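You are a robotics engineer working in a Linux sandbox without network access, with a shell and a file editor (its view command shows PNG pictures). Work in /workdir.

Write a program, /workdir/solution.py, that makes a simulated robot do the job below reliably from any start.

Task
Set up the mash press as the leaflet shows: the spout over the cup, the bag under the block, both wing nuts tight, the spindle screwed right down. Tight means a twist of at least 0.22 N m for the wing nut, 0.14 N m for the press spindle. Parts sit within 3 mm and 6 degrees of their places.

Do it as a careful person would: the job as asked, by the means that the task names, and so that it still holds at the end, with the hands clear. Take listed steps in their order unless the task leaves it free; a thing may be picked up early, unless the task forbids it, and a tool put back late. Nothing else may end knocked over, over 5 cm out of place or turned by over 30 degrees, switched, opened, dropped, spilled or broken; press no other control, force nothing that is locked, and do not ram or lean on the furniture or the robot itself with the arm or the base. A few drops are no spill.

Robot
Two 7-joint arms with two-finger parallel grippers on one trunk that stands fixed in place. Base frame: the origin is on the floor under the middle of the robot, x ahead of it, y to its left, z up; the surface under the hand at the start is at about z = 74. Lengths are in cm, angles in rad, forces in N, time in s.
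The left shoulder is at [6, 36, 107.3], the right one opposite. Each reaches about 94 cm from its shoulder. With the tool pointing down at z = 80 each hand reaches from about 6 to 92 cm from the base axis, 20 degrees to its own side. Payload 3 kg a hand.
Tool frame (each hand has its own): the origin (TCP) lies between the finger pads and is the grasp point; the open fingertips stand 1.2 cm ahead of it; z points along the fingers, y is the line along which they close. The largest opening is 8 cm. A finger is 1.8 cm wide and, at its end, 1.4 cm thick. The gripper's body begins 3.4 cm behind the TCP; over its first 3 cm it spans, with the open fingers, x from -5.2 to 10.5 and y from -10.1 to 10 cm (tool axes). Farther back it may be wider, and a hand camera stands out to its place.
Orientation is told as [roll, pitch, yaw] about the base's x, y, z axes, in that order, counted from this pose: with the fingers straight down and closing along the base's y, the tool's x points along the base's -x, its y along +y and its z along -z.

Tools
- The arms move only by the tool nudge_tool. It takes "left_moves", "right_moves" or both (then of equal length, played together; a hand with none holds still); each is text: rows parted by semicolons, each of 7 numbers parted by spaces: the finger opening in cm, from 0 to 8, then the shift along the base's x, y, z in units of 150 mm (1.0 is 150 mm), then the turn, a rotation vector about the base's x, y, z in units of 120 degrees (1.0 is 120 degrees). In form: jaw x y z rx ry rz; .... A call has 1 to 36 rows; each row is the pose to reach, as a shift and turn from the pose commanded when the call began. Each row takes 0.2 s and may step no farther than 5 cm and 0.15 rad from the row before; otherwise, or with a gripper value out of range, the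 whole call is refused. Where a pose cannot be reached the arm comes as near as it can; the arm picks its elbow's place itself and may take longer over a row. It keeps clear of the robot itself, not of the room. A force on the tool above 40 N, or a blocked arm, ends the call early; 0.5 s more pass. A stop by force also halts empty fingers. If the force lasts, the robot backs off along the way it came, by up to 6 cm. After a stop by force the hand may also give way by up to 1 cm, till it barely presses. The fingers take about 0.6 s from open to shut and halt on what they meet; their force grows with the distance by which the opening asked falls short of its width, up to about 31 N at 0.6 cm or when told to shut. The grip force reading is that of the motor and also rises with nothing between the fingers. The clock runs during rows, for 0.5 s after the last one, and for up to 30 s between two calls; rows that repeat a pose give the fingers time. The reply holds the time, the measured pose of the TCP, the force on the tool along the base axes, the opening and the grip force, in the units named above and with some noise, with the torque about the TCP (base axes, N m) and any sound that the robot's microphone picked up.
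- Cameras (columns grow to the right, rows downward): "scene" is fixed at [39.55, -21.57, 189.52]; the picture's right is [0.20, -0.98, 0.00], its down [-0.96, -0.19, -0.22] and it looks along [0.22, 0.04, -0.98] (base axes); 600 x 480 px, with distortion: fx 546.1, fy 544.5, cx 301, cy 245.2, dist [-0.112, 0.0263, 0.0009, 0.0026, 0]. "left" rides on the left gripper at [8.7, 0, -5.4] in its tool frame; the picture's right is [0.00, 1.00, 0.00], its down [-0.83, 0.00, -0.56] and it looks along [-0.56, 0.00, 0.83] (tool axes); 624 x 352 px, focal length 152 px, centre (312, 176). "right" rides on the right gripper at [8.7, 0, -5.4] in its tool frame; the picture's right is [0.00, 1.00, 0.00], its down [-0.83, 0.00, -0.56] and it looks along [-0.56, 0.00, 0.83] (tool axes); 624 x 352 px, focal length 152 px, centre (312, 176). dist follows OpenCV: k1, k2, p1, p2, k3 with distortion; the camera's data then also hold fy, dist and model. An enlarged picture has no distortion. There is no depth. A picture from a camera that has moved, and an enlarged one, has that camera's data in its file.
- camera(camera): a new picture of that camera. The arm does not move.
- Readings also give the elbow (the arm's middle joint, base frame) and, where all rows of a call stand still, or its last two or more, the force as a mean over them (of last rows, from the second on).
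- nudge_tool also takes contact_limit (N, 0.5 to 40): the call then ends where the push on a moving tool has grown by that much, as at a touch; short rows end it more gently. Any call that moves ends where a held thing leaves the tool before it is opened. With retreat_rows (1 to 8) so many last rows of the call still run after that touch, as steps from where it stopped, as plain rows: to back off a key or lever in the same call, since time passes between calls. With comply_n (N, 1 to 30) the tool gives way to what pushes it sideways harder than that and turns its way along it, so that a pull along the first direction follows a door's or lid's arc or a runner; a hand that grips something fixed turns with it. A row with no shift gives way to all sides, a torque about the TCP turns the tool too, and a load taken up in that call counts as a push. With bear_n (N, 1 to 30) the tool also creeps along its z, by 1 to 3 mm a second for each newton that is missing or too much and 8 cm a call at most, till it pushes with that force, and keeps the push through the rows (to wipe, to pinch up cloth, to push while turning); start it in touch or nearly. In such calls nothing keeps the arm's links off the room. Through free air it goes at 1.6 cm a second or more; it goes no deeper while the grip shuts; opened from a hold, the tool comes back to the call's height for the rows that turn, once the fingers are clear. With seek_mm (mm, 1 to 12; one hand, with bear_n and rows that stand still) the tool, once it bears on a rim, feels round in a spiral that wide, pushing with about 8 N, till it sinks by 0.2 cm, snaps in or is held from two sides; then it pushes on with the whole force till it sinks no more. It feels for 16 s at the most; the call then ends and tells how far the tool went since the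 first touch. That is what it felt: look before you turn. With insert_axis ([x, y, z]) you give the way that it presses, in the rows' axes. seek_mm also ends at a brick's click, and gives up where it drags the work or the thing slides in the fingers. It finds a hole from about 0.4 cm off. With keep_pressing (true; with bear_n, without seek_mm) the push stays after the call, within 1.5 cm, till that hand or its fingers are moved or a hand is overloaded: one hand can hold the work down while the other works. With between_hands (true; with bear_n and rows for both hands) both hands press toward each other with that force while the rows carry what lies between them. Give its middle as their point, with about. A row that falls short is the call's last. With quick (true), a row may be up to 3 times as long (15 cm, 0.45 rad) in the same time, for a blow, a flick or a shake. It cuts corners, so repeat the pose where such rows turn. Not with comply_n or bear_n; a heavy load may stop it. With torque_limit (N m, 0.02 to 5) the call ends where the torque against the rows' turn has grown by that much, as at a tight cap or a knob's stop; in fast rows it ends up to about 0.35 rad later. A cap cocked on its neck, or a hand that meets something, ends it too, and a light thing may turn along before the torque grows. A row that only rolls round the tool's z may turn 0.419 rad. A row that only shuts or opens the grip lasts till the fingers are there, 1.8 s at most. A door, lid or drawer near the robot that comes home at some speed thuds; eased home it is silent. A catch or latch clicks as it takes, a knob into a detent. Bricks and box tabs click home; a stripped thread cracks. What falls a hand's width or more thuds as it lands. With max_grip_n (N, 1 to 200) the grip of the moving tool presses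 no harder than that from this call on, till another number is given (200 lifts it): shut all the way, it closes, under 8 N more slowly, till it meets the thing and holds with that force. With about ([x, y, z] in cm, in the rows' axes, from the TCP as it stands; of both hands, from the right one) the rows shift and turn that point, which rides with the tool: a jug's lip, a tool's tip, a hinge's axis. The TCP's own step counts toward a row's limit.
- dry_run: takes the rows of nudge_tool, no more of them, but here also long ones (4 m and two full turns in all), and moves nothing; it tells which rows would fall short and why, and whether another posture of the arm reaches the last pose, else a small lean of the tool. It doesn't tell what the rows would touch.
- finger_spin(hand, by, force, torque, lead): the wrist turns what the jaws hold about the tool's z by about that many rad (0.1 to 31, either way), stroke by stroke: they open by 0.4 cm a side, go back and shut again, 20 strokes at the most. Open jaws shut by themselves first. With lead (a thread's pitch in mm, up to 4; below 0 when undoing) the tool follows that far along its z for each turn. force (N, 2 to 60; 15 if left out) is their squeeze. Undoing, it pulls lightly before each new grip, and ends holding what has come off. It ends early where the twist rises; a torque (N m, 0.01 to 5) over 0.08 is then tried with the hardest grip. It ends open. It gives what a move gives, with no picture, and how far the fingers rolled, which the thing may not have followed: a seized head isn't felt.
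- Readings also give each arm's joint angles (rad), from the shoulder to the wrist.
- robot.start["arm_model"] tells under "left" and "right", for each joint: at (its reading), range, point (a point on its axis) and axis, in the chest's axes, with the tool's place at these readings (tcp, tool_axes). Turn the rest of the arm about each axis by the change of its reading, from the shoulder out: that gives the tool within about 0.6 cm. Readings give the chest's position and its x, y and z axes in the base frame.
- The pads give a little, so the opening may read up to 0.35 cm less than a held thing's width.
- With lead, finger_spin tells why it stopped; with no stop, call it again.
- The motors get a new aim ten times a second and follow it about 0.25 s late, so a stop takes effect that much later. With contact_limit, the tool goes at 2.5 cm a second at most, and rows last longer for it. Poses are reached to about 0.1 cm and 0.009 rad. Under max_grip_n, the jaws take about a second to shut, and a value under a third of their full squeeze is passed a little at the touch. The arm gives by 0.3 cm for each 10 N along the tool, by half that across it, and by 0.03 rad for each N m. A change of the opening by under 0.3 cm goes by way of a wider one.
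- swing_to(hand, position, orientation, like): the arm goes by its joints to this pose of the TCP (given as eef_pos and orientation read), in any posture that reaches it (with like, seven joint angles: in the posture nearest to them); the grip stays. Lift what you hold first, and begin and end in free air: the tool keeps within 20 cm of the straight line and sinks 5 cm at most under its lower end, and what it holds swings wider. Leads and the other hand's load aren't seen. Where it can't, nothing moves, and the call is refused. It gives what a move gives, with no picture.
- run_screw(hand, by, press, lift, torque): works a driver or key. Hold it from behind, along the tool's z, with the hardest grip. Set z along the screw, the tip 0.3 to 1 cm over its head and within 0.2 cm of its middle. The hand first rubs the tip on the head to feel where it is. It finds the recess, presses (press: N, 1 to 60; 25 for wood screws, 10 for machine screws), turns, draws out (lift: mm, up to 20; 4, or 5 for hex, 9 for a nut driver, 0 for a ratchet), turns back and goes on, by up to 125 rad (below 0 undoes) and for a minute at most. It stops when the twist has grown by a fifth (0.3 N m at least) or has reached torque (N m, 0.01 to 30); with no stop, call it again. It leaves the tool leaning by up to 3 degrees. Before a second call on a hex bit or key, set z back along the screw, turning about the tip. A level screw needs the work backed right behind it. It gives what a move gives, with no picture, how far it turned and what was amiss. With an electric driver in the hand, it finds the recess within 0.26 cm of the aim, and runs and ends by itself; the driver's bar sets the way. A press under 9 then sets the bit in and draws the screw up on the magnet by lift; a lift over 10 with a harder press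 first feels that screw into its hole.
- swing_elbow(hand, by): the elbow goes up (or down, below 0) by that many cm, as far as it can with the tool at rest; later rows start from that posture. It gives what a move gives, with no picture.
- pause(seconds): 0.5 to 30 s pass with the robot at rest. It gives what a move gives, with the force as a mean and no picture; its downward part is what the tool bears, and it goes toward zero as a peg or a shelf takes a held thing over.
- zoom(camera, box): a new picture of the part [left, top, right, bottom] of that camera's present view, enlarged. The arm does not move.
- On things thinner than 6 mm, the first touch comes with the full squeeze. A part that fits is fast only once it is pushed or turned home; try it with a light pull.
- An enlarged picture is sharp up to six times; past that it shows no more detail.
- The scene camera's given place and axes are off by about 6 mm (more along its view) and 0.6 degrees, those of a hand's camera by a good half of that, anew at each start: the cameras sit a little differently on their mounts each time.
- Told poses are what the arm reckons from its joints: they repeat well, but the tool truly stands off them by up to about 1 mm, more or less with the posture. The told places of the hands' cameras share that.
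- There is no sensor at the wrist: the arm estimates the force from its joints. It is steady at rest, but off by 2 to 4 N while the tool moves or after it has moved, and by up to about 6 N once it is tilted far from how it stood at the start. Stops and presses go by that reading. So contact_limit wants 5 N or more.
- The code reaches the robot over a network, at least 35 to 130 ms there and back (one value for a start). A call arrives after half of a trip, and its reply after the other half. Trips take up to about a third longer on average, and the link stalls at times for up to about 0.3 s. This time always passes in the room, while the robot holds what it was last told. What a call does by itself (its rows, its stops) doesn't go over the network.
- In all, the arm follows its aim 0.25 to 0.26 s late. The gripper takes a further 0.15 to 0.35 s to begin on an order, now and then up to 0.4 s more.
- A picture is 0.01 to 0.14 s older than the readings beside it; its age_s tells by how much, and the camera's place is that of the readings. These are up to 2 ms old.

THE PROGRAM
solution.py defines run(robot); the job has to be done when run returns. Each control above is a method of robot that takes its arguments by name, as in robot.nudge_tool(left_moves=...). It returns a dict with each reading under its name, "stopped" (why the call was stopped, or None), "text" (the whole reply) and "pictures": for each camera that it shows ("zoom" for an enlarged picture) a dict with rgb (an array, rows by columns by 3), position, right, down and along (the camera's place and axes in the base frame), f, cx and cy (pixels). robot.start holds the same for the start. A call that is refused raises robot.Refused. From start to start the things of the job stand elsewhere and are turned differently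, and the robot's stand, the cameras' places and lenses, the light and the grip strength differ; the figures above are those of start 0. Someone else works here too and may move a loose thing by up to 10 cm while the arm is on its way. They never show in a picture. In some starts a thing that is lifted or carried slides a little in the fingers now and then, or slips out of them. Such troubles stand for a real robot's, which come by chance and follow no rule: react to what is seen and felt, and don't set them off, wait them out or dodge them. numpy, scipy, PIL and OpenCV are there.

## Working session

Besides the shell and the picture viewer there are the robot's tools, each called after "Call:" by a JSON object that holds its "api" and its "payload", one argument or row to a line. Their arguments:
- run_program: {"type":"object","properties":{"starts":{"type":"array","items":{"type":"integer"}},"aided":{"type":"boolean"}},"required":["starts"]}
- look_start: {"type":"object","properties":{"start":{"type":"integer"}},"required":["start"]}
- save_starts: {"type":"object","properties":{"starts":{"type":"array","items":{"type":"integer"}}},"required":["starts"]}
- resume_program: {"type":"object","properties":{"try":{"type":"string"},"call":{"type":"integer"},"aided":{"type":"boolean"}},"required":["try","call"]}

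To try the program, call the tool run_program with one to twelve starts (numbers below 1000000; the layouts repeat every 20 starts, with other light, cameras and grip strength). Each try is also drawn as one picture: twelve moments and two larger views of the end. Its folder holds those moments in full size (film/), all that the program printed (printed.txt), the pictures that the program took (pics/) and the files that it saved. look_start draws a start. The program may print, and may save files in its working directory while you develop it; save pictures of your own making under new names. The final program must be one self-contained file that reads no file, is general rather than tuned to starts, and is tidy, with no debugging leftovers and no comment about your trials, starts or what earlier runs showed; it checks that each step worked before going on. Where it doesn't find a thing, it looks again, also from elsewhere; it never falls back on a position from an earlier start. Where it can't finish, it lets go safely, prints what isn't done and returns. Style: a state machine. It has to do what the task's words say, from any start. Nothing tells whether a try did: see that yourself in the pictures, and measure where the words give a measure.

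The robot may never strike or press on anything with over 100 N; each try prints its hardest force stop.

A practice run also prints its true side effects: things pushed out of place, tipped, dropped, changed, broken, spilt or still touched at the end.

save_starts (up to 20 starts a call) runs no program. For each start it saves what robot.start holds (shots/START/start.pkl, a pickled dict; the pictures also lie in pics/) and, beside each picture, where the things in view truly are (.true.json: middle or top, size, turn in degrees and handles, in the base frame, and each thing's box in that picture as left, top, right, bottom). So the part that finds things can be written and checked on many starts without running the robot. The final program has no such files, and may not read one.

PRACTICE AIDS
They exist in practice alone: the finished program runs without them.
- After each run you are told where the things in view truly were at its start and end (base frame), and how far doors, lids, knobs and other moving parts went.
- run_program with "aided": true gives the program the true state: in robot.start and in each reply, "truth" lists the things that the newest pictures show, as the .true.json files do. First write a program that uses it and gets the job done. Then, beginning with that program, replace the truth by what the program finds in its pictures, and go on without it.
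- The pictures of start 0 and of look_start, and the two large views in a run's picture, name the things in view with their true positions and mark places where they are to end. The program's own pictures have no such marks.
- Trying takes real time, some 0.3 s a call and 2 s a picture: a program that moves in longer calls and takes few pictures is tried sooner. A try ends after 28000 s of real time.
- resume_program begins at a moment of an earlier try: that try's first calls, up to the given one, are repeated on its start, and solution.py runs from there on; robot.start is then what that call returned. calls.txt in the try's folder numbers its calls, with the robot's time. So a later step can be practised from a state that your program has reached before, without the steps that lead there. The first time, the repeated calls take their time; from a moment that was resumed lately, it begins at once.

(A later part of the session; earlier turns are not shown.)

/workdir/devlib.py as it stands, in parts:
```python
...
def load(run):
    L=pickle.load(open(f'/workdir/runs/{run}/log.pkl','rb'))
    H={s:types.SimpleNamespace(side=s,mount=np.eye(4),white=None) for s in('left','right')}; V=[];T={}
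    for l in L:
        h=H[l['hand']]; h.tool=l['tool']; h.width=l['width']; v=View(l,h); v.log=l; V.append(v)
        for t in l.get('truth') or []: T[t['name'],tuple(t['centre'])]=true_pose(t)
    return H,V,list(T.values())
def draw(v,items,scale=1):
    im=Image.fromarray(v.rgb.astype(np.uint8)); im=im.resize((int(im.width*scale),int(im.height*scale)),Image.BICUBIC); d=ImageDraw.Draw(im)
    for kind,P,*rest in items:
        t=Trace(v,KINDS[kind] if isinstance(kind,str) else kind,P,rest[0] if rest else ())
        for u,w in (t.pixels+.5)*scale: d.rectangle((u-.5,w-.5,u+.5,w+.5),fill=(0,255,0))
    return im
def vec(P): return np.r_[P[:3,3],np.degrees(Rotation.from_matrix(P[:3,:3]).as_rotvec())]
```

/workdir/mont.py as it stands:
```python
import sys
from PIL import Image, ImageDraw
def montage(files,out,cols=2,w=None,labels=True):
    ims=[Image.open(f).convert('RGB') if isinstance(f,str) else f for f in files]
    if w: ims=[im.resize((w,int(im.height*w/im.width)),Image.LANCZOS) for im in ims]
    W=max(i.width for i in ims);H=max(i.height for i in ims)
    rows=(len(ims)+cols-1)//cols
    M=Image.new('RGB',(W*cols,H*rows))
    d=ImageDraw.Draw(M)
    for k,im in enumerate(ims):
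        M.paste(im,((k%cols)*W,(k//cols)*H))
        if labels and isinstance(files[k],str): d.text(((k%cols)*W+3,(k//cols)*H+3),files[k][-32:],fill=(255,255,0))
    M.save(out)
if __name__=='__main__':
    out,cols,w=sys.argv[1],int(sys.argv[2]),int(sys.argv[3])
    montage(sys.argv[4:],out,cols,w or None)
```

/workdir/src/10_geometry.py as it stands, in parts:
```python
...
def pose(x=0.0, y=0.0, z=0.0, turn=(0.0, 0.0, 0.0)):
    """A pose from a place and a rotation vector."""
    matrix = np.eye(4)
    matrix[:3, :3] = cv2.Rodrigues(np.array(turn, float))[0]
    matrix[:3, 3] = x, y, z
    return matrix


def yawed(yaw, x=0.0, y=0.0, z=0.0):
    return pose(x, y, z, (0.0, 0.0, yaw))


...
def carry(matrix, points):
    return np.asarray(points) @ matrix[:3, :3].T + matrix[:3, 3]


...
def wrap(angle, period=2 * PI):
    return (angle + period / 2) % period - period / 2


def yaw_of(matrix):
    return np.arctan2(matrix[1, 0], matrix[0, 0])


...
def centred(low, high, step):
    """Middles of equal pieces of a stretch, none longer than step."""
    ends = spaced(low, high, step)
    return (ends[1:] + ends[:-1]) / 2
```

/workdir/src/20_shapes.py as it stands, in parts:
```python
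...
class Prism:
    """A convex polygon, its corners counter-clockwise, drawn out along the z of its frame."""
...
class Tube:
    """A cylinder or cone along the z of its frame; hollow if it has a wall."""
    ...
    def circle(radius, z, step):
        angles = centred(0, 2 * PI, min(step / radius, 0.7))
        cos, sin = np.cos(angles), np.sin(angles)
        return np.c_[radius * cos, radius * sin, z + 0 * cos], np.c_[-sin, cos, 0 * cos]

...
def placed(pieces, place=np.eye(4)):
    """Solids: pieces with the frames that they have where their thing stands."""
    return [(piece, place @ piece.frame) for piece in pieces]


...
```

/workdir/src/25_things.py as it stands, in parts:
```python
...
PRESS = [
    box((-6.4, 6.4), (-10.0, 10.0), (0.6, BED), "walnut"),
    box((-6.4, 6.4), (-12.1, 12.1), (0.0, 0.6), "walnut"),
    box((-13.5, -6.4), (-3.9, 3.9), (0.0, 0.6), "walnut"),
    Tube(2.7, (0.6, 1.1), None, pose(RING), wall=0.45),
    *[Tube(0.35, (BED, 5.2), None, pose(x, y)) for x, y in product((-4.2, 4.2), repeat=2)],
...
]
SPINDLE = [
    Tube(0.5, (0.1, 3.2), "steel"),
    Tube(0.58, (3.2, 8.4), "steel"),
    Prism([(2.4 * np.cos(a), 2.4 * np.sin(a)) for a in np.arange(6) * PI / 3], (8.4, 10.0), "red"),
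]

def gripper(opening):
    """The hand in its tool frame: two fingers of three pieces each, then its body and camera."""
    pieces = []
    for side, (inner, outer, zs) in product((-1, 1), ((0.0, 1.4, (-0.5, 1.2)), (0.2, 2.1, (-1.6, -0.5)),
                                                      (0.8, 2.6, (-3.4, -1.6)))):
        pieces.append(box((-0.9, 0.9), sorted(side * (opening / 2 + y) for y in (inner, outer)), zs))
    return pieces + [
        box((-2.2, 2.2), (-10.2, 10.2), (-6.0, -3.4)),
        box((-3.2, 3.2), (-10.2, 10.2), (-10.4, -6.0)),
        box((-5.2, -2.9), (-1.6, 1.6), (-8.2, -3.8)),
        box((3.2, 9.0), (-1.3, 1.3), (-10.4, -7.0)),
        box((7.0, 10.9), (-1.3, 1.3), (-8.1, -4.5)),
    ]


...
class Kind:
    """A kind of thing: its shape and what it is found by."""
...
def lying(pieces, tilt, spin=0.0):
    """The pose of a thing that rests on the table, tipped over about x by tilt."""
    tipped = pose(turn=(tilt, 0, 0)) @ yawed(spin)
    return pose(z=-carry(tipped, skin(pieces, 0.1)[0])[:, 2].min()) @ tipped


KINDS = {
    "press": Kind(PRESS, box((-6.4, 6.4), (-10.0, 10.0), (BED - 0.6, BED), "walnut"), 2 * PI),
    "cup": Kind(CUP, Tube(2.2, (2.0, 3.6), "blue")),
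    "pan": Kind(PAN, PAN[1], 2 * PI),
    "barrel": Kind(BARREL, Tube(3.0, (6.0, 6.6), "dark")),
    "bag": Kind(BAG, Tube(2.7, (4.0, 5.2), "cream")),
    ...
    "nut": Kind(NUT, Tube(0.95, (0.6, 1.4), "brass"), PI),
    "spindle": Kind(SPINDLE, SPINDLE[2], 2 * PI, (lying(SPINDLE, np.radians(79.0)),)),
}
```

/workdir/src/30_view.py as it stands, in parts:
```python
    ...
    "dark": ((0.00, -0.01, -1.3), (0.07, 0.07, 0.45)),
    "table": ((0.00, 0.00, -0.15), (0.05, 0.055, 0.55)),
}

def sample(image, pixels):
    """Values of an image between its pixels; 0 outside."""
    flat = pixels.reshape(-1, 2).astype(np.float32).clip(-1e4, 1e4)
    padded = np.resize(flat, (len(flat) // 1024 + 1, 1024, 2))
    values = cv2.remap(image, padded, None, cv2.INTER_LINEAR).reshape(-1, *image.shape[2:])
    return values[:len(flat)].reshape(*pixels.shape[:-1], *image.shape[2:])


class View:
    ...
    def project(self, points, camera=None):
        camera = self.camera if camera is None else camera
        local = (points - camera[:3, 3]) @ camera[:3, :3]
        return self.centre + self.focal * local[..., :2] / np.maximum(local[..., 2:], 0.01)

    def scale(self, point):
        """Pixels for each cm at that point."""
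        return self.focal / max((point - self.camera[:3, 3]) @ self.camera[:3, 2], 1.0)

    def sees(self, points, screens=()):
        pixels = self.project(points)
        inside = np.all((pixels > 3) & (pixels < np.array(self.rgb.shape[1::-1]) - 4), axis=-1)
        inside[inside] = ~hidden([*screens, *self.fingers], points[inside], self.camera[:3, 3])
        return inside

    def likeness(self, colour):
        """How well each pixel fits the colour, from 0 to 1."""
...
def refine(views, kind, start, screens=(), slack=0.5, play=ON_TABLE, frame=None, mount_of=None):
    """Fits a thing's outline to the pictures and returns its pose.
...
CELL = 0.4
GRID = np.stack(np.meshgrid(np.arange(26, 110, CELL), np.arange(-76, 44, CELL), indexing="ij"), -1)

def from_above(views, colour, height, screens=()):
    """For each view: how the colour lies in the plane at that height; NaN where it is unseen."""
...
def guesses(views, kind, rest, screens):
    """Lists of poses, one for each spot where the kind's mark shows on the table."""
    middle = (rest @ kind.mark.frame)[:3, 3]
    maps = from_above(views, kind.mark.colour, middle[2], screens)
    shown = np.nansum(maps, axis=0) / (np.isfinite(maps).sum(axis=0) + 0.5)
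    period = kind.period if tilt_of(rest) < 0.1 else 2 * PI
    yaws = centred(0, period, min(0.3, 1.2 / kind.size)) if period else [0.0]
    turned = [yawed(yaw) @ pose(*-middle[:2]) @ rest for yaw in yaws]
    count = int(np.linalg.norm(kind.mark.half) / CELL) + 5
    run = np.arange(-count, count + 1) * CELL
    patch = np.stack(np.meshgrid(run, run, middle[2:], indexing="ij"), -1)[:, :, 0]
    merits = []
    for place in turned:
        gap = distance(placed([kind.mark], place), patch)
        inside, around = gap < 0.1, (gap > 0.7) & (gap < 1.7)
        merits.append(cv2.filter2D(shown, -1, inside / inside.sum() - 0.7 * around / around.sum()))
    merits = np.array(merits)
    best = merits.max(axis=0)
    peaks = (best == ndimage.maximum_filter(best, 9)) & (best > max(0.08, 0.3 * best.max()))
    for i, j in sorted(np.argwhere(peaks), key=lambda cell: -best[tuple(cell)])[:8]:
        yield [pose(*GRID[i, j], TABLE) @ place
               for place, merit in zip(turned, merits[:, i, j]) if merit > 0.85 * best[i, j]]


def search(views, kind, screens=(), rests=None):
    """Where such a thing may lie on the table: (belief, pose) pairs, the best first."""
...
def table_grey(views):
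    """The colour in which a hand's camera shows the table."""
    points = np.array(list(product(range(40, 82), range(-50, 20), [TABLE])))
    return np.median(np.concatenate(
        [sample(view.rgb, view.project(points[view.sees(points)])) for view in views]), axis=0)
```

View /workdir/tmp/a.png

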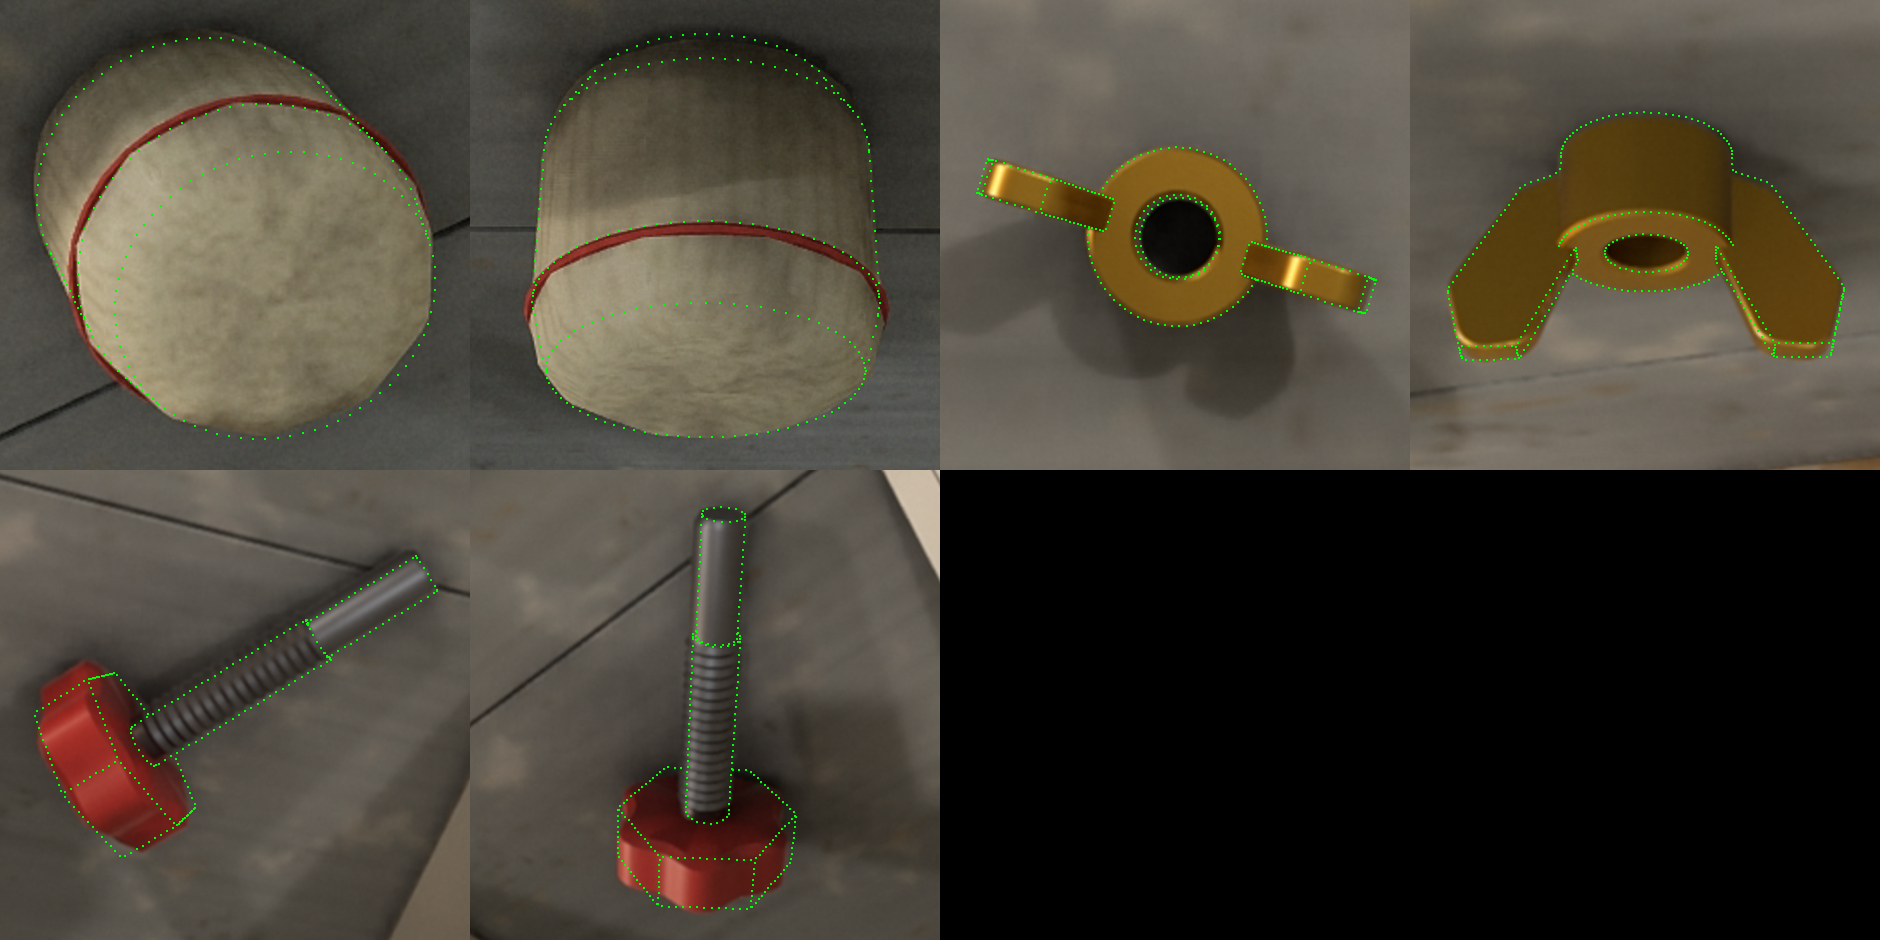

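```bash
cd /workdir && python3 - <<'EOF'
s=open('src/25_things.py').read()
a=s.index('SPINDLE = ['); b=s.index('def gripper')
s=s[:a]+'''SPINDLE = [Tube(0.5, (0.1, 3.2), "steel"), Tube(0.58, (3.2, 8.45), "steel"),
           Tube(2.33, (8.45, 9.95), "red")]


'''+s[b:]
s=s.replace('(lying(SPINDLE, np.radians(79.0)),)','(pose(z=0.63, turn=(np.radians(80), 0, 0)),)')
open('src/25_things.py','w').write(s)
EOF
cat > t_map.py <<'EOF'
from devlib import *
ims=[]
for k in eval(sys.argv[1]):
    H,V,T=load(f'020_start{k}')
    for h in H.values(): h.white=table_grey([v for v in V if v.hand is h])
    R=[v for v in V if v.hand is H['right']]; Lf=[v for v in V if v.hand is H['left']]
    K=KINDS['press']; P=search(R,K)[0][1]
    P=refine(R,K,P,slack=0.8,mount_of=H['right']); refine(Lf,K,P,slack=0.8,play=(0,)*6,mount_of=H['left'])
    pickle.dump((P,H['left'].mount,H['right'].mount),open(f'tmp/cal{k}.pkl','wb'))
    tab=from_above(V,'table',0); 
    x0=max(86,P[0,3]+18)
    pts=np.array(list(product(np.arange(x0+1,x0+8,.2),np.arange(-30,-5,.2),[74])))
    tones=np.concatenate([sample(v.cache['tones'].astype(np.float32),v.project(pts[v.sees(pts)])) for v in V if v.sees(pts).any()])
    print(k,vec(P)[[0,1,5]],np.percentile(tones,[20,50,80],axis=0).T.ravel())
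    a=np.nan_to_num(np.fmax.reduce(tab),nan=0.5); b=np.nan_to_num(np.nansum(tab,0)/np.isfinite(tab).sum(0),nan=.5)
    ims+=[Image.fromarray((m[::-1,::-1]*255).astype(np.uint8)).resize((600,420)) for m in (a,)]
montage(ims,'tmp/a.png',3)
EOF
python3 t_map.py "STARTS" 2>&1 | grep -v Warn
```

```text
  a=np.nan_to_num(np.fmax.reduce(tab),nan=0.5); b=np.nan_to_num(np.nansum(tab,0)/np.isfinite(tab).sum(0),nan=.5)
0 [ 72.13 -14.11  -0.19] [ 0.    0.01  0.13 -0.01  0.01  0.09 -0.29  0.45  0.61]
1 [ 66.95 -18.93   0.16] [ 0.    0.01  0.04 -0.01  0.01  0.03  0.16  0.55  0.64]
4 [ 66.98 -18.94   0.04] [ 0.    0.01  0.09 -0.01  0.    0.07 -0.15  0.46  0.54]
5 [ 67.03 -19.13  -0.01] [-0.    0.    0.15 -0.01  0.01  0.1  -0.33  0.47  0.54]
7 [ 71.98 -13.97  -0.06] [ 0.01  0.02  0.16 -0.01  0.    0.11 -0.33  0.43  0.58]
8 [ 72.01 -13.92  -0.08] [-0.    0.    0.08 -0.02 -0.01  0.05 -0.2   0.47  0.59]
10 [ 71.95 -13.87   0.15] [ 0.    0.01  0.13 -0.02 -0.    0.07 -0.23  0.5   0.58]
11 [ 67.01 -19.06  -0.01] [-0.01  0.    0.06 -0.01  0.01  0.06 -0.08  0.45  0.55]
12 [ 72.03 -13.97   0.04] [ 0.01  0.02  0.13  0.01  0.02  0.1  -0.36  0.34  0.5 ]
14 [76.94 -8.95 -0.17] [ 0.02  0.02  0.04  0.01  0.01  0.04 -0.19  0.33  0.48]
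15 [ 67.04 -18.91  -0.03] [-0.01 -0.01  0.05 -0.02 -0.01  0.04 -0.1   0.46  0.56]
19 [ 72.03 -18.96   0.11] [ 0.01  0.02  0.07  0.    0.01  0.05 -0.2   0.37  0.45]
```

View /workdir/tmp/a.png

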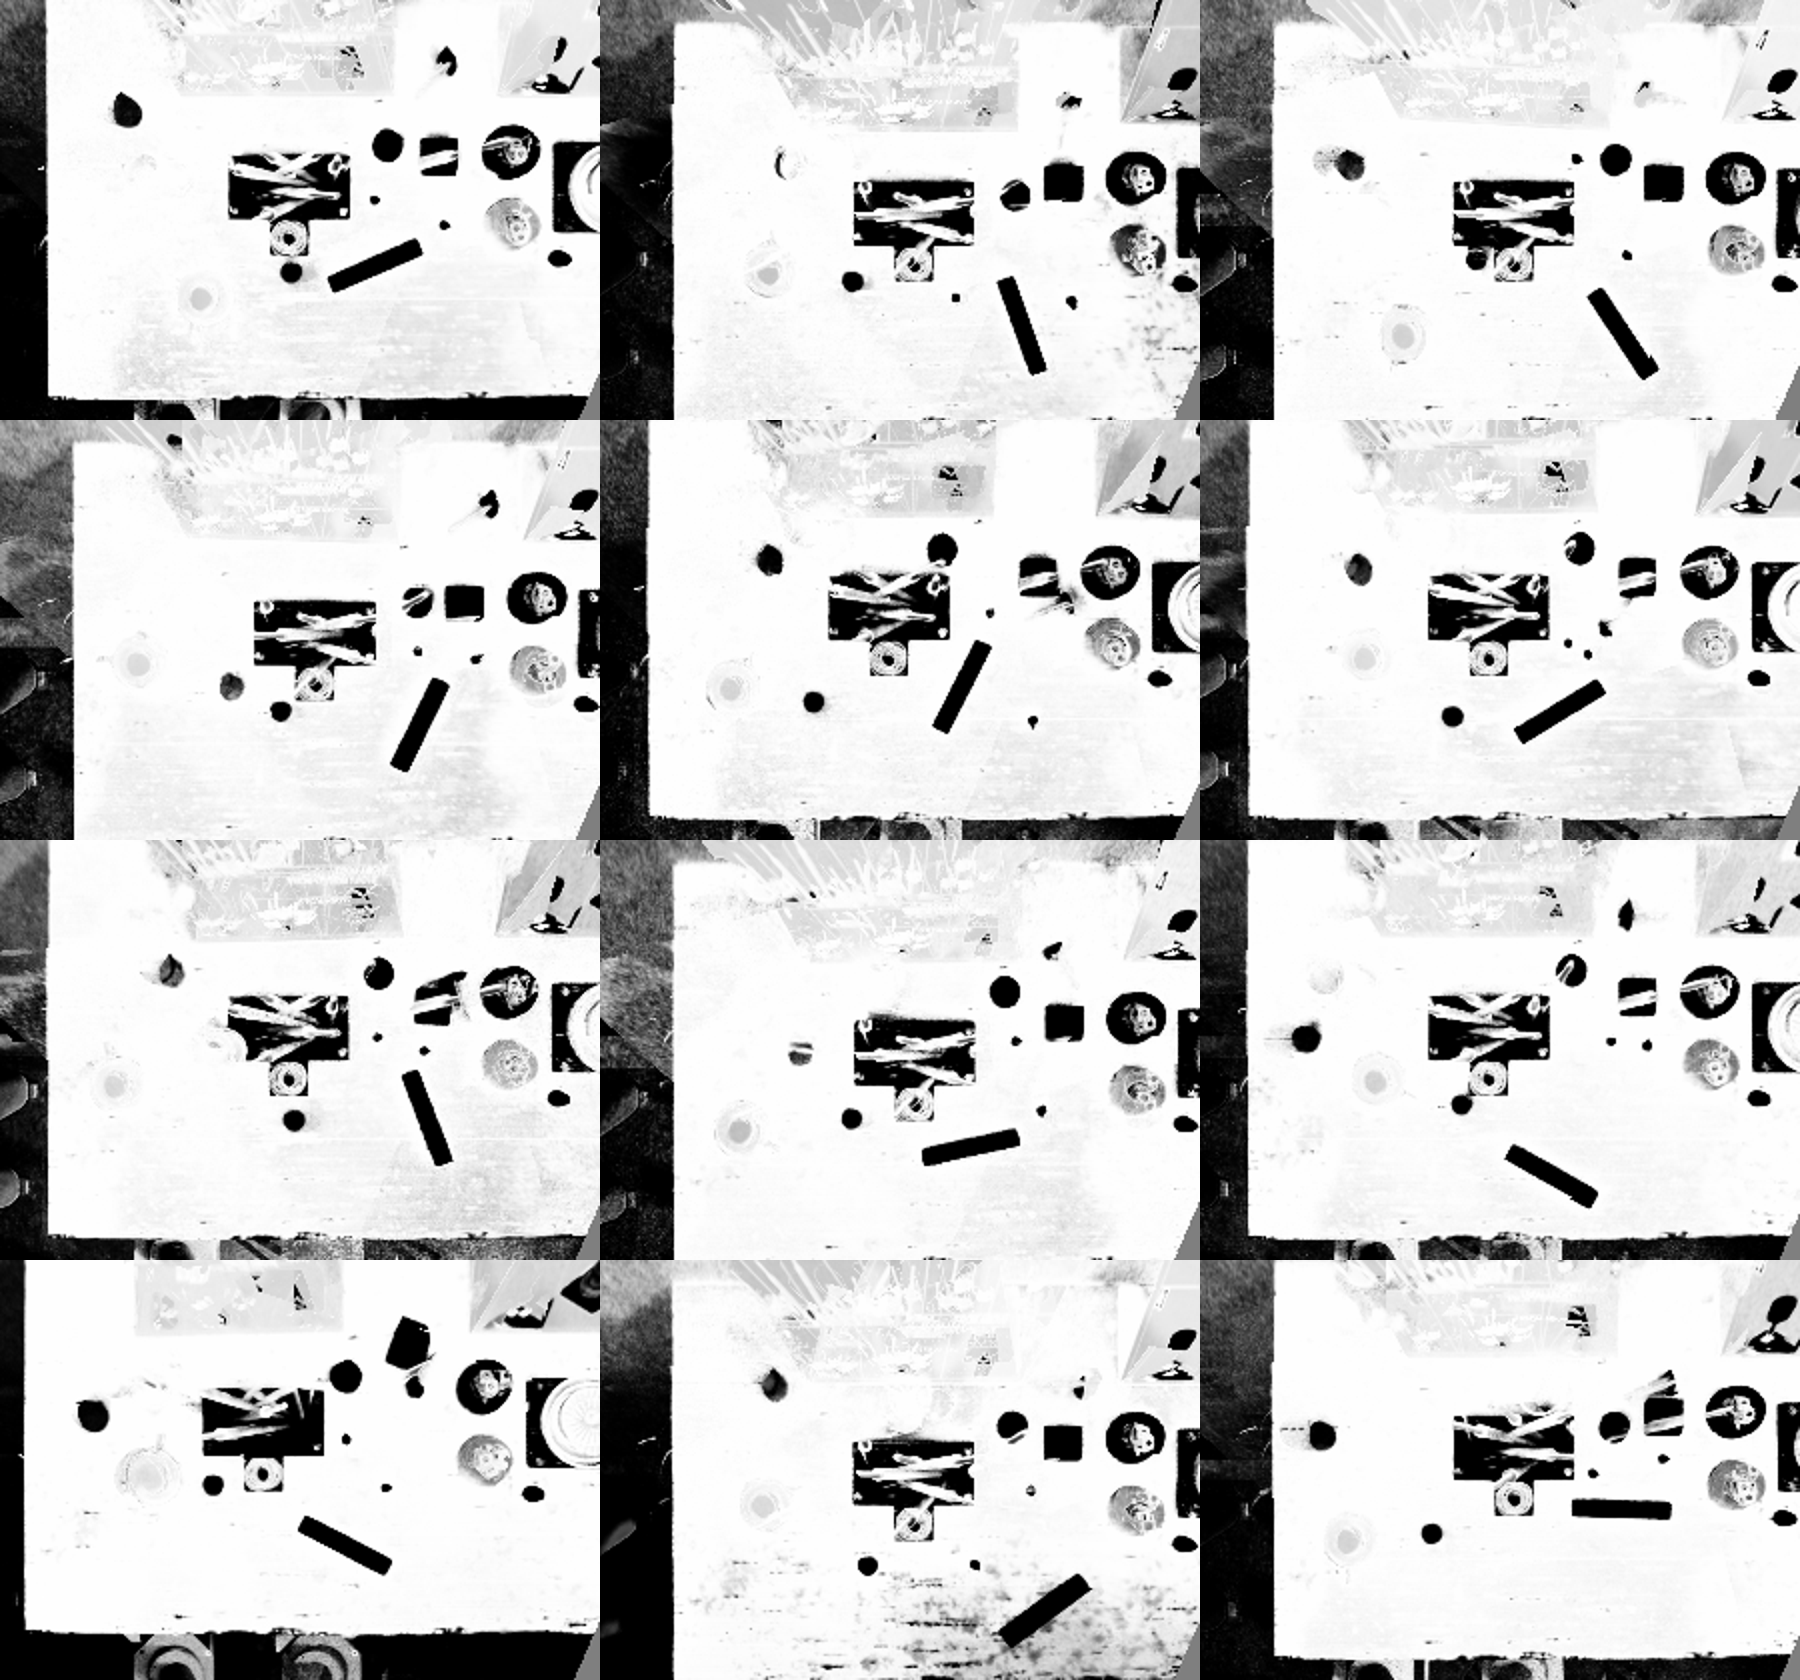

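```bash
cd /workdir && cat >> devlib.py <<'EOF'
def loadc(k):
    H,V,T=load(f'020_start{k}')
    for h in H.values(): h.white=table_grey([v for v in V if v.hand is h])
    P,H['left'].mount,H['right'].mount=pickle.load(open(f'/workdir/tmp/cal{k}.pkl','rb'))
    return H,V,T,P
def crop(v,items,c,r,size=460):
    m=v.project(np.array(c,float)); rp=r*v.scale(np.array(c,float)); s=size/(2*rp)
    return draw(v,items,s).crop(tuple(int(x*s) for x in (*(m-rp),*(m+rp))))
EOF
cat > t_mill.py <<'EOF'
from devlib import *
H,V,T,P=loadc(15)
print([(n,vec(Q)[:3]) for n,Q in T if n not in KINDS])
ST=Kind([Tube(5.2,(0,3.0),'cream',wall=2.2),Tube(1.0,(3,5),None)],Tube(5.2,(0,3.0)))
HO=Kind([box((-3.5,3.5),(-3.5,3.5),(0,3.6))],Tube(5.2,(0,3.0)))
MI=Kind([box((-9.5,9.5),(-9.5,9.5),(0,1.5)),Tube(8.3,(1.5,3.5))],Tube(5.2,(0,3.0)))
it=[]
vs=[V[i] for i in (4,5,7,8,9)]
for K,c in ((ST,(60,-62)),(ST,(74,-62)),(HO,(73,-48)),(MI,(68,-80))):
    Q=yawed(0,*c,74)
    for _ in range(2): Q=refine(vs,K,Q,slack=1.5)
    it.append((K,Q)); print(vec(Q))
montage([crop(V[i],it,(67,-63,76),18,620) for i in (5,7,8)],'tmp/a.png',3)
for v in (V[5],V[8]):
    v.likeness('table')
    for nm,Q,r in(('new',it[0][1],4.2),('old',it[1][1],4.2),('hold',it[2][1],2.5)):
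        pts=carry(Q,Tube.circle(r,3.0,.3)[0]); pts=pts[v.sees(pts)]
        print(nm,np.median(sample(v.cache['tones'].astype(np.float32),v.project(pts)),axis=0))
EOF
python3 t_mill.py
```

```text
[('leaflet', array([ 94.4, -19. ,  87.3])), ('spindle holder', array([ 73.1, -48.5,  75.8])), ('new millstone', array([ 59.6, -62.5,  76.5])), ('cracked millstone', array([ 74.1, -62.5,  76.5]))]
[ 59.62 -62.19  74.     0.     0.     1.8 ]
[ 74.05 -62.18  74.     0.     0.    10.61]
[ 73.09 -48.46  74.     0.     0.    -0.03]
[ 67.14 -81.09  74.     0.     0.     0.15]
new [0.03 0.08 0.37]
old [ 0.2   0.19 -0.08]
hold [0.21 0.35 0.12]
new [0.03 0.06 0.49]
old [0.19 0.17 0.  ]
hold [0.21 0.33 0.15]
```

View /workdir/tmp/a.png

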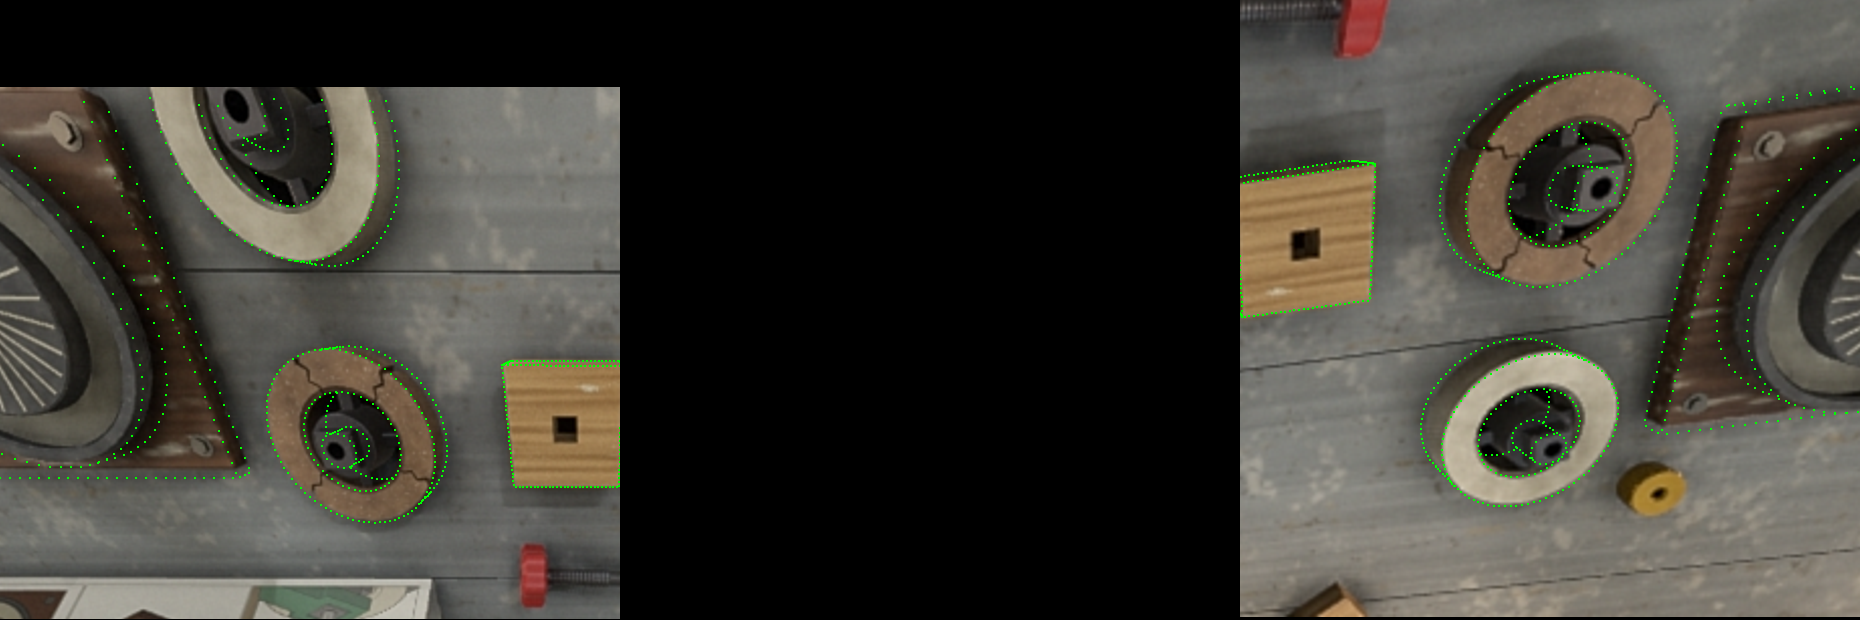

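```bash
cd /workdir && python3 - <<'EOF'
import pickle
for k in (0,4,15,14):
    L=pickle.load(open(f'runs/020_start{k}/log.pkl','rb')); S={}
    for l in L:
        for t in l['truth']:
            if t['name'] not in ('drip cup','drip pan','perforated barrel','cassava mash bag','pressing block','cross beam','wing nut','press spindle'): S[t['name'],tuple(t['centre'])]={a:b for a,b in t.items() if a not in('box',)}
    for t in S.values(): print(k,t)
EOF
python3 - <<'EOF'
s=open('/workdir/src/25_things.py').read()
s=s.replace('''

def gripper''','''
LEAFLET = [Prism([(0.0, 0.0), (15.2, 0.0), (15.2, 26.4)], (-21.2, 21.2), "white",
                 pose(turn=(PI / 2, 0, 0)))]
HOLDER = [box((-3.5, 3.5), (-3.5, 3.5), (0.0, 3.6), "pine")]
STONES = [[Tube(5.2, (0.0, 2.6), colour, wall=2.2), Tube(1.1, (0.0, 5.0))]
          for colour in ("chalk", "clay")]
MILL = [box((-9.0, 9.0), (-9.0, 9.0), (0.0, 1.5), "walnut"), Tube(8.3, (1.5, 4.5))]


def gripper''',1)
s=s.replace('''    "cup": Kind''','''    "leaflet": Kind(LEAFLET, box((0.0, 1.2), (-21.2, 21.2), (0.0, 1.0), "white"), 0.4),
    "mill": Kind(MILL, MILL[0], PI / 2),
    "new stone": Kind(STONES[0], STONES[0][0]),
    "old stone": Kind(STONES[1], STONES[1][0]),
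    "holder": Kind(HOLDER, HOLDER[0], PI / 2),
    "cup": Kind''',1)
open('/workdir/src/25_things.py','w').write(s)
s=open('/workdir/src/30_view.py').read()
s=s.replace('''    "table": ((0.00, 0.00, -0.15), (0.05, 0.055, 0.55)),
''','''    "chalk": ((0.03, 0.07, 0.35), (0.03, 0.035, 0.3)),
    "clay": ((0.20, 0.18, -0.1), (0.05, 0.05, 0.5)),
''')
s=s.replace('np.arange(-76, 44, CELL)','np.arange(-104, 44, CELL)')
s=s.replace('centred(0, period, min(0.3, 1.2 / kind.size))','centred(-period / 2, period / 2, min(0.3, 1.2 / kind.size))')
open('/workdir/src/30_view.py','w').write(s)
EOF
cat > t_det.py <<'EOF'
from devlib import *
ORDER=['leaflet','leaflet','pan','beam','mill','new stone','old stone','holder','barrel','block','cup','spindle','bag','nut','nut']
ALIAS={'new stone':'new millstone','old stone':'cracked millstone','holder':'spindle holder'}
ims=[]
for k in eval(sys.argv[1]):
    H,V,T,P=loadc(k); t0=time.time()
    scr=placed(PRESS,P); items=[('press',P)]; line=f'{k}:'
    for n in ORDER:
        res=search(V,KINDS[n],scr)
        if not res: line+=f' {n} NONE'; continue
        b,Q=res[0]; c=[t for m,t in T if m==ALIAS.get(n,n)]
        if n=='leaflet' or not c: line+=f' {n[:4]} {b:.2f}[{Q[0,3]:.1f},{Q[1,3]:.1f},{np.degrees(yaw_of(Q)):.1f}]'
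        else:
            Tq=min(c,key=lambda t:np.linalg.norm(t[:3,3]-Q[:3,3]))
            e=(Q-Tq)[:2,3]; a=np.degrees(wrap(yaw_of(Q)-yaw_of(Tq),KINDS[n].period)) if KINDS[n].period else 0
            line+=f' {n[:4]} {b:.2f}({e[0]*10:.0f},{e[1]*10:.0f},{a:.0f})'
        items.append((n,Q,scr)); scr=scr+placed(KINDS[n].pieces,Q)
        line+=f'/{res[1][0] if len(res)>1 else 0:.2f}'
    print(line,f'{time.time()-t0:.0f}s',flush=True)
    ims+=[draw(V[i],items,1.5) for i in (1,5,6,8)]
montage(ims[:4],'tmp/a.png',2)
EOF
cd /workdir; export OMP_NUM_THREADS=1 OPENBLAS_NUM_THREADS=1; (python3 t_det.py "STARTS[6:]" > tmp/o2.txt 2>&1 &); python3 t_det.py "[4,0,1,5,7,8]"; sleep 8; cat tmp/o2.txt
```

```text
0 {'name': 'leaflet', 'centre': [99.4, -14.0, 87.3], 'size': [42.0, 19.3, 26.5], 'yaw': -90.0, 'tilt': 0, 'foot_top_z': [74.0, 100.5]}
0 {'name': 'new millstone', 'centre': [64.6, -57.5, 76.5], 'size': [10.4, 10.4, 5.0], 'yaw': -80.0, 'tilt': 0, 'foot_top_z': [74.0, 79.0]}
0 {'name': 'spindle holder', 'centre': [78.1, -43.5, 75.8], 'size': [7.0, 7.0, 3.6], 'yaw': -90.0, 'tilt': 0, 'foot_top_z': [74.0, 77.6]}
0 {'name': 'cracked millstone', 'centre': [79.1, -57.5, 76.5], 'size': [10.4, 10.4, 5.0], 'yaw': -90.0, 'tilt': 0, 'foot_top_z': [74.0, 79.0]}
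0 {'name': 'thumb nut', 'centre': [58.1, -67.5, 74.8], 'size': [3.4, 3.4, 1.6], 'yaw': 90.0, 'tilt': 0, 'foot_top_z': [74.0, 75.6]}
0 {'name': 'leaflet', 'centre': [99.4, -76.0, 87.3], 'size': [42.0, 19.3, 26.5], 'yaw': -90.0, 'tilt': 0, 'foot_top_z': [74.0, 100.5]}
4 {'name': 'leaflet', 'centre': [94.0, -18.1, 87.3], 'size': [42.0, 19.3, 26.5], 'yaw': -93.0, 'tilt': 0, 'foot_top_z': [74.0, 100.5]}
4 {'name': 'spindle holder', 'centre': [73.1, -48.5, 75.8], 'size': [7.0, 7.0, 3.6], 'yaw': -90.0, 'tilt': 0, 'foot_top_z': [74.0, 77.6]}
4 {'name': 'new millstone', 'centre': [59.6, -62.5, 76.5], 'size': [10.4, 10.4, 5.0], 'yaw': -80.0, 'tilt': 0, 'foot_top_z': [74.0, 79.0]}
4 {'name': 'cracked millstone', 'centre': [74.1, -62.5, 76.5], 'size': [10.4, 10.4, 5.0], 'yaw': -90.0, 'tilt': 0, 'foot_top_z': [74.0, 79.0]}
15 {'name': 'leaflet', 'centre': [94.4, -19.0, 87.3], 'size': [42.0, 19.3, 26.5], 'yaw': -90.0, 'tilt': 0, 'foot_top_z': [74.0, 100.5]}
15 {'name': 'spindle holder', 'centre': [73.1, -48.5, 75.8], 'size': [7.0, 7.0, 3.6], 'yaw': -90.0, 'tilt': 0, 'foot_top_z': [74.0, 77.6]}
15 {'name': 'new millstone', 'centre': [59.6, -62.5, 76.5], 'size': [10.4, 10.4, 5.0], 'yaw': -80.0, 'tilt': 0, 'foot_top_z': [74.0, 79.0]}
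15 {'name': 'cracked millstone', 'centre': [74.1, -62.5, 76.5], 'size': [10.4, 10.4, 5.0], 'yaw': -90.0, 'tilt': 0, 'foot_top_z': [74.0, 79.0]}
14 {'name': 'leaflet', 'centre': [104.1, -3.8, 87.3], 'size': [42.0, 19.3, 26.5], 'yaw': -89.0, 'tilt': 0, 'foot_top_z': [74.0, 100.5]}
14 {'name': 'new millstone', 'centre': [69.6, -52.5, 76.5], 'size': [10.4, 10.4, 5.0], 'yaw': -80.0, 'tilt': 0, 'foot_top_z': [74.0, 79.0]}
14 {'name': 'cracked millstone', 'centre': [84.1, -52.5, 76.5], 'size': [10.4, 10.4, 5.0], 'yaw': -90.0, 'tilt': 0, 'foot_top_z': [74.0, 79.0]}
14 {'name': 'spindle holder', 'centre': [91.6, -37.6, 75.8], 'size': [7.0, 7.0, 3.6], 'yaw': -111.0, 'tilt': 0, 'foot_top_z': [74.0, 77.6]}
14 {'name': 'thumb nut', 'centre': [63.1, -62.5, 74.8], 'size': [3.4, 3.4, 1.6], 'yaw': 90.0, 'tilt': 0, 'foot_top_z': [74.0, 75.6]}
14 {'name': 'leaflet', 'centre': [104.4, -71.0, 87.3], 'size': [42.0, 19.3, 26.5], 'yaw': -90.0, 'tilt': 0, 'foot_top_z': [74.0, 100.5]}
4: leaf 0.85[84.5,-17.4,-3.6]/0.71 leaf 0.74[84.4,-17.3,-5.1]/0.54 pan 0.80(1,1,0)/0.00 beam 0.87(-0,1,0)/0.37 mill 0.63[67.0,-80.6,0.1]/0.29 new  0.65(-1,1,0)/0.50 old  0.64(-1,1,0)/0.00 hold 0.84(-1,0,-0)/0.29 barr 0.88(-0,-0,0)/0.47 bloc 0.87(-1,-0,0)/0.39 cup 0.85(0,-1,0)/0.00 spin 0.80(3,-2,2)/0.00 bag 0.74(0,0,0)/0.54 nut 0.71(-1,1,-0)/0.70 nut 0.70(-1,0,-0)/0.66 20s
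0: leaf 0.87[90.2,-14.0,-0.1]/0.43 leaf 0.43[30.9,-16.0,2.9]/0.40 pan 0.80(1,-0,-5)/0.00 beam 0.88(1,-1,-0)/0.31 mill 0.42[35.1,43.3,-4.0]/0.40 new  0.66(0,-1,0)/0.43 old  0.64(-0,-2,0)/0.30 hold 0.86(1,-2,-0)/0.28 barr 0.88(1,0,0)/0.62 bloc 0.86(0,-1,0)/0.44 cup 0.83(1,-2,0)/0.00 spin 0.76(3,0,-1)/0.39 bag 0.80(1,1,0)/0.61 nut 0.70(0,-2,0)/0.67 nut 0.67(1,-2,1)/0.63 22s
1: leaf 0.81[83.2,-18.9,-0.9]/0.69 leaf 0.42[44.6,-62.4,-4.9]/0.41 pan 0.82(-0,0,-0)/0.00 beam 0.86(-0,-0,-0)/0.36 mill 0.61[67.4,-80.7,0.7]/0.32 new  0.53(-42,721,0)/0.45 old  0.65(-1,1,0)/0.24 hold 0.83(-1,0,0)/0.29 barr 0.88(-2,-0,0)/0.45 bloc 0.88(-1,-0,0)/0.39 cup 0.79(-1,-0,0)/0.00 spin 0.77(-3,-1,1)/0.00 bag 0.74(0,-1,0)/0.56 nut 0.66(-1,0,-0)/0.65 nut 0.65(438,-219,-90)/0.51 19s
5: leaf 0.83[85.4,-15.2,-1.8]/0.70 leaf 0.55[77.1,-37.8,2.2]/0.45 pan 0.81(0,0,0)/0.00 beam 0.87(-0,-1,0)/0.37 mill 0.68[67.0,-80.9,-0.1]/0.29 new  0.65(-1,-2,0)/0.46 old  0.67(-0,-2,0)/0.00 hold 0.83(0,-2,-0)/0.30 barr 0.89(-0,-0,0)/0.53 bloc 0.89(-1,-2,0)/0.39 cup 0.81(1,-1,0)/0.00 spindle NONE bag 0.74(-1,-1,0)/0.56 nut 0.71(0,-1,-0)/0.71 nut 0.71(-1,-2,-0)/0.60 19s
7: leaf 0.40[30.4,-51.0,0.5]/0.40 leaf 0.81[89.9,-13.8,0.0]/0.75 pan 0.80(1,0,163)/0.00 beam 0.84(-1,-0,0)/0.34 mill 0.32[70.2,42.9,0.1]/0.27 new  0.65(-1,-0,0)/0.42 old  0.61(0,-0,0)/0.00 hold 0.85(0,-0,0)/0.31 barr 0.85(-1,0,0)/0.50 bloc 0.84(-1,-0,0)/0.46 cup 0.78(-0,0,0)/0.00 spin 0.69(5,2,-4)/0.46 bag 0.75(-0,-1,0)/0.59 nut 0.68(-0,-0,-1)/0.67 nut 0.67(-0,-0,-1)/0.57 17s
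8: leaf 0.84[90.6,-14.9,0.8]/0.42 leaf 0.42[30.3,-4.1,-0.8]/0.38 pan 0.83(0,0,0)/0.00 beam 0.83(0,-0,0)/0.44 mill 0.64[72.2,-75.5,-0.5]/0.27 new  0.67(-0,0,0)/0.51 old  0.65(1,0,0)/0.19 hold 0.86(-0,1,-0)/0.32 barr 0.84(-1,-0,0)/0.56 bloc 0.84(0,0,0)/0.43 cup 0.78(0,0,0)/0.00 spin 0.68(1,-0,-0)/0.43 bag 0.76(0,-0,0)/0.62 nut 0.68(0,1,0)/0.66 nut 0.66(0,0,0)/0.62 19s
10: leaf 0.44[30.4,12.3,0.5]/0.40 leaf 0.86[89.5,-15.9,1.3]/0.81 pan 0.82(1,0,-0)/0.00 beam 0.84(-0,1,0)/0.31 mill 0.67[72.2,-75.5,-0.1]/0.30 new  0.63(-0,1,0)/0.50 old  0.62(0,2,0)/0.23 hold 0.88(0,1,-0)/0.31 barr 0.89(-0,0,0)/0.54 bloc 0.85(-1,2,0)/0.44 cup 0.83(-1,1,0)/0.00 spin 0.69(-2,1,-0)/0.57 bag 0.77(0,0,0)/0.58 nut 0.68(-0,2,-0)/0.67 nut 0.67(-0,2,0)/0.58 19s
11: leaf 0.83[84.9,-19.0,0.1]/0.43 leaf 0.43[53.1,-41.4,12.1]/0.39 pan 0.82(0,0,-3)/0.00 beam 0.80(0,-1,0)/0.32 mill 0.49[67.0,-80.1,-0.7]/0.33 new  0.76(-0,-1,0)/0.46 old  0.61(-2,-1,0)/0.00 hold 0.84(-0,-1,-0)/0.35 barr 0.87(-1,-1,0)/0.52 bloc 0.86(-1,-1,0)/0.40 cup 0.79(0,-2,0)/0.00 spin 0.73(1,-9,13)/0.00 bag 0.74(-1,-1,0)/0.55 nut 0.66(-0,-1,0)/0.66 nut 0.66(-25,-290,58)/0.64 20s
12: leaf 0.45[30.2,-11.8,0.7]/0.42 leaf 0.85[90.1,-13.7,-0.2]/0.75 pan 0.81(0,0,-0)/0.00 beam 0.32(335,-234,27)/0.30 mill 0.70[72.2,-75.6,-0.1]/0.31 new  0.66(0,0,0)/0.50 old  0.66(-0,1,0)/0.31 hold 0.57(16,0,-0)/0.31 barr 0.89(-0,1,0)/0.52 bloc 0.84(-0,-0,0)/0.44 cup 0.84(0,-1,0)/0.00 spin 0.77(2,-1,1)/0.49 bag 0.72(0,1,0)/0.65 nut 0.67(1,-0,-0)/0.65 nut 0.65(1,0,-0)/0.64 22s
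14: leaf 0.82[94.6,-3.9,1.4]/0.38 leaf 0.38[36.1,-11.1,4.0]/0.37 pan 0.79(0,-0,-0)/0.00 beam 0.85(-1,1,-1)/0.37 mill 0.38[26.3,26.0,-1.4]/0.38 new  0.68(-1,0,0)/0.52 old  0.66(-2,0,0)/0.39 hold 0.83(-1,0,-0)/0.29 barr 0.88(-1,-1,0)/0.51 bloc 0.84(-2,0,0)/0.38 cup 0.81(0,1,0)/0.00 spin 0.74(2,2,2)/0.52 bag 0.79(-0,-1,0)/0.65 nut 0.65(-1,1,0)/0.63 nut 0.63(-1,0,0)/0.61 21s
15: leaf 0.83[85.0,-18.8,-0.1]/0.46 leaf 0.46[43.8,-75.8,-7.0]/0.35 pan 0.80(1,2,-0)/0.00 beam 0.84(1,0,-0)/0.33 mill 0.47[25.6,38.3,17.5]/0.37 new  0.51(11,729,0)/0.37 old  0.67(-1,1,0)/0.36 hold 0.84(-0,1,-0)/0.42 barr 0.90(-0,0,0)/0.45 bloc 0.88(-1,0,0)/0.39 cup 0.76(1,1,0)/0.00 spin 0.81(2,1,-1)/0.00 bag 0.79(1,1,0)/0.43 nut 0.69(-0,0,-0)/0.68 nut 0.68(0,0,0)/0.63 20s
19: leaf 0.42[30.5,7.2,-1.2]/0.42 leaf 0.83[89.9,-18.8,0.2]/0.51 pan 0.85(-0,-1,1)/0.00 beam 0.88(1,-0,0)/0.40 mill 0.73[72.2,-80.7,0.1]/0.30 new  0.64(1,0,0)/0.42 old  0.66(0,1,0)/0.20 hold 0.86(1,0,0)/0.33 barr 0.86(0,-0,0)/0.48 bloc 0.88(-0,0,0)/0.41 cup 0.80(0,1,0)/0.00 spin 0.78(3,2,-2)/0.00 bag 0.74(-1,-1,0)/0.66 nut 0.68(1,0,-0)/0.64 nut 0.64(1,0,-1)/0.64 18s
```

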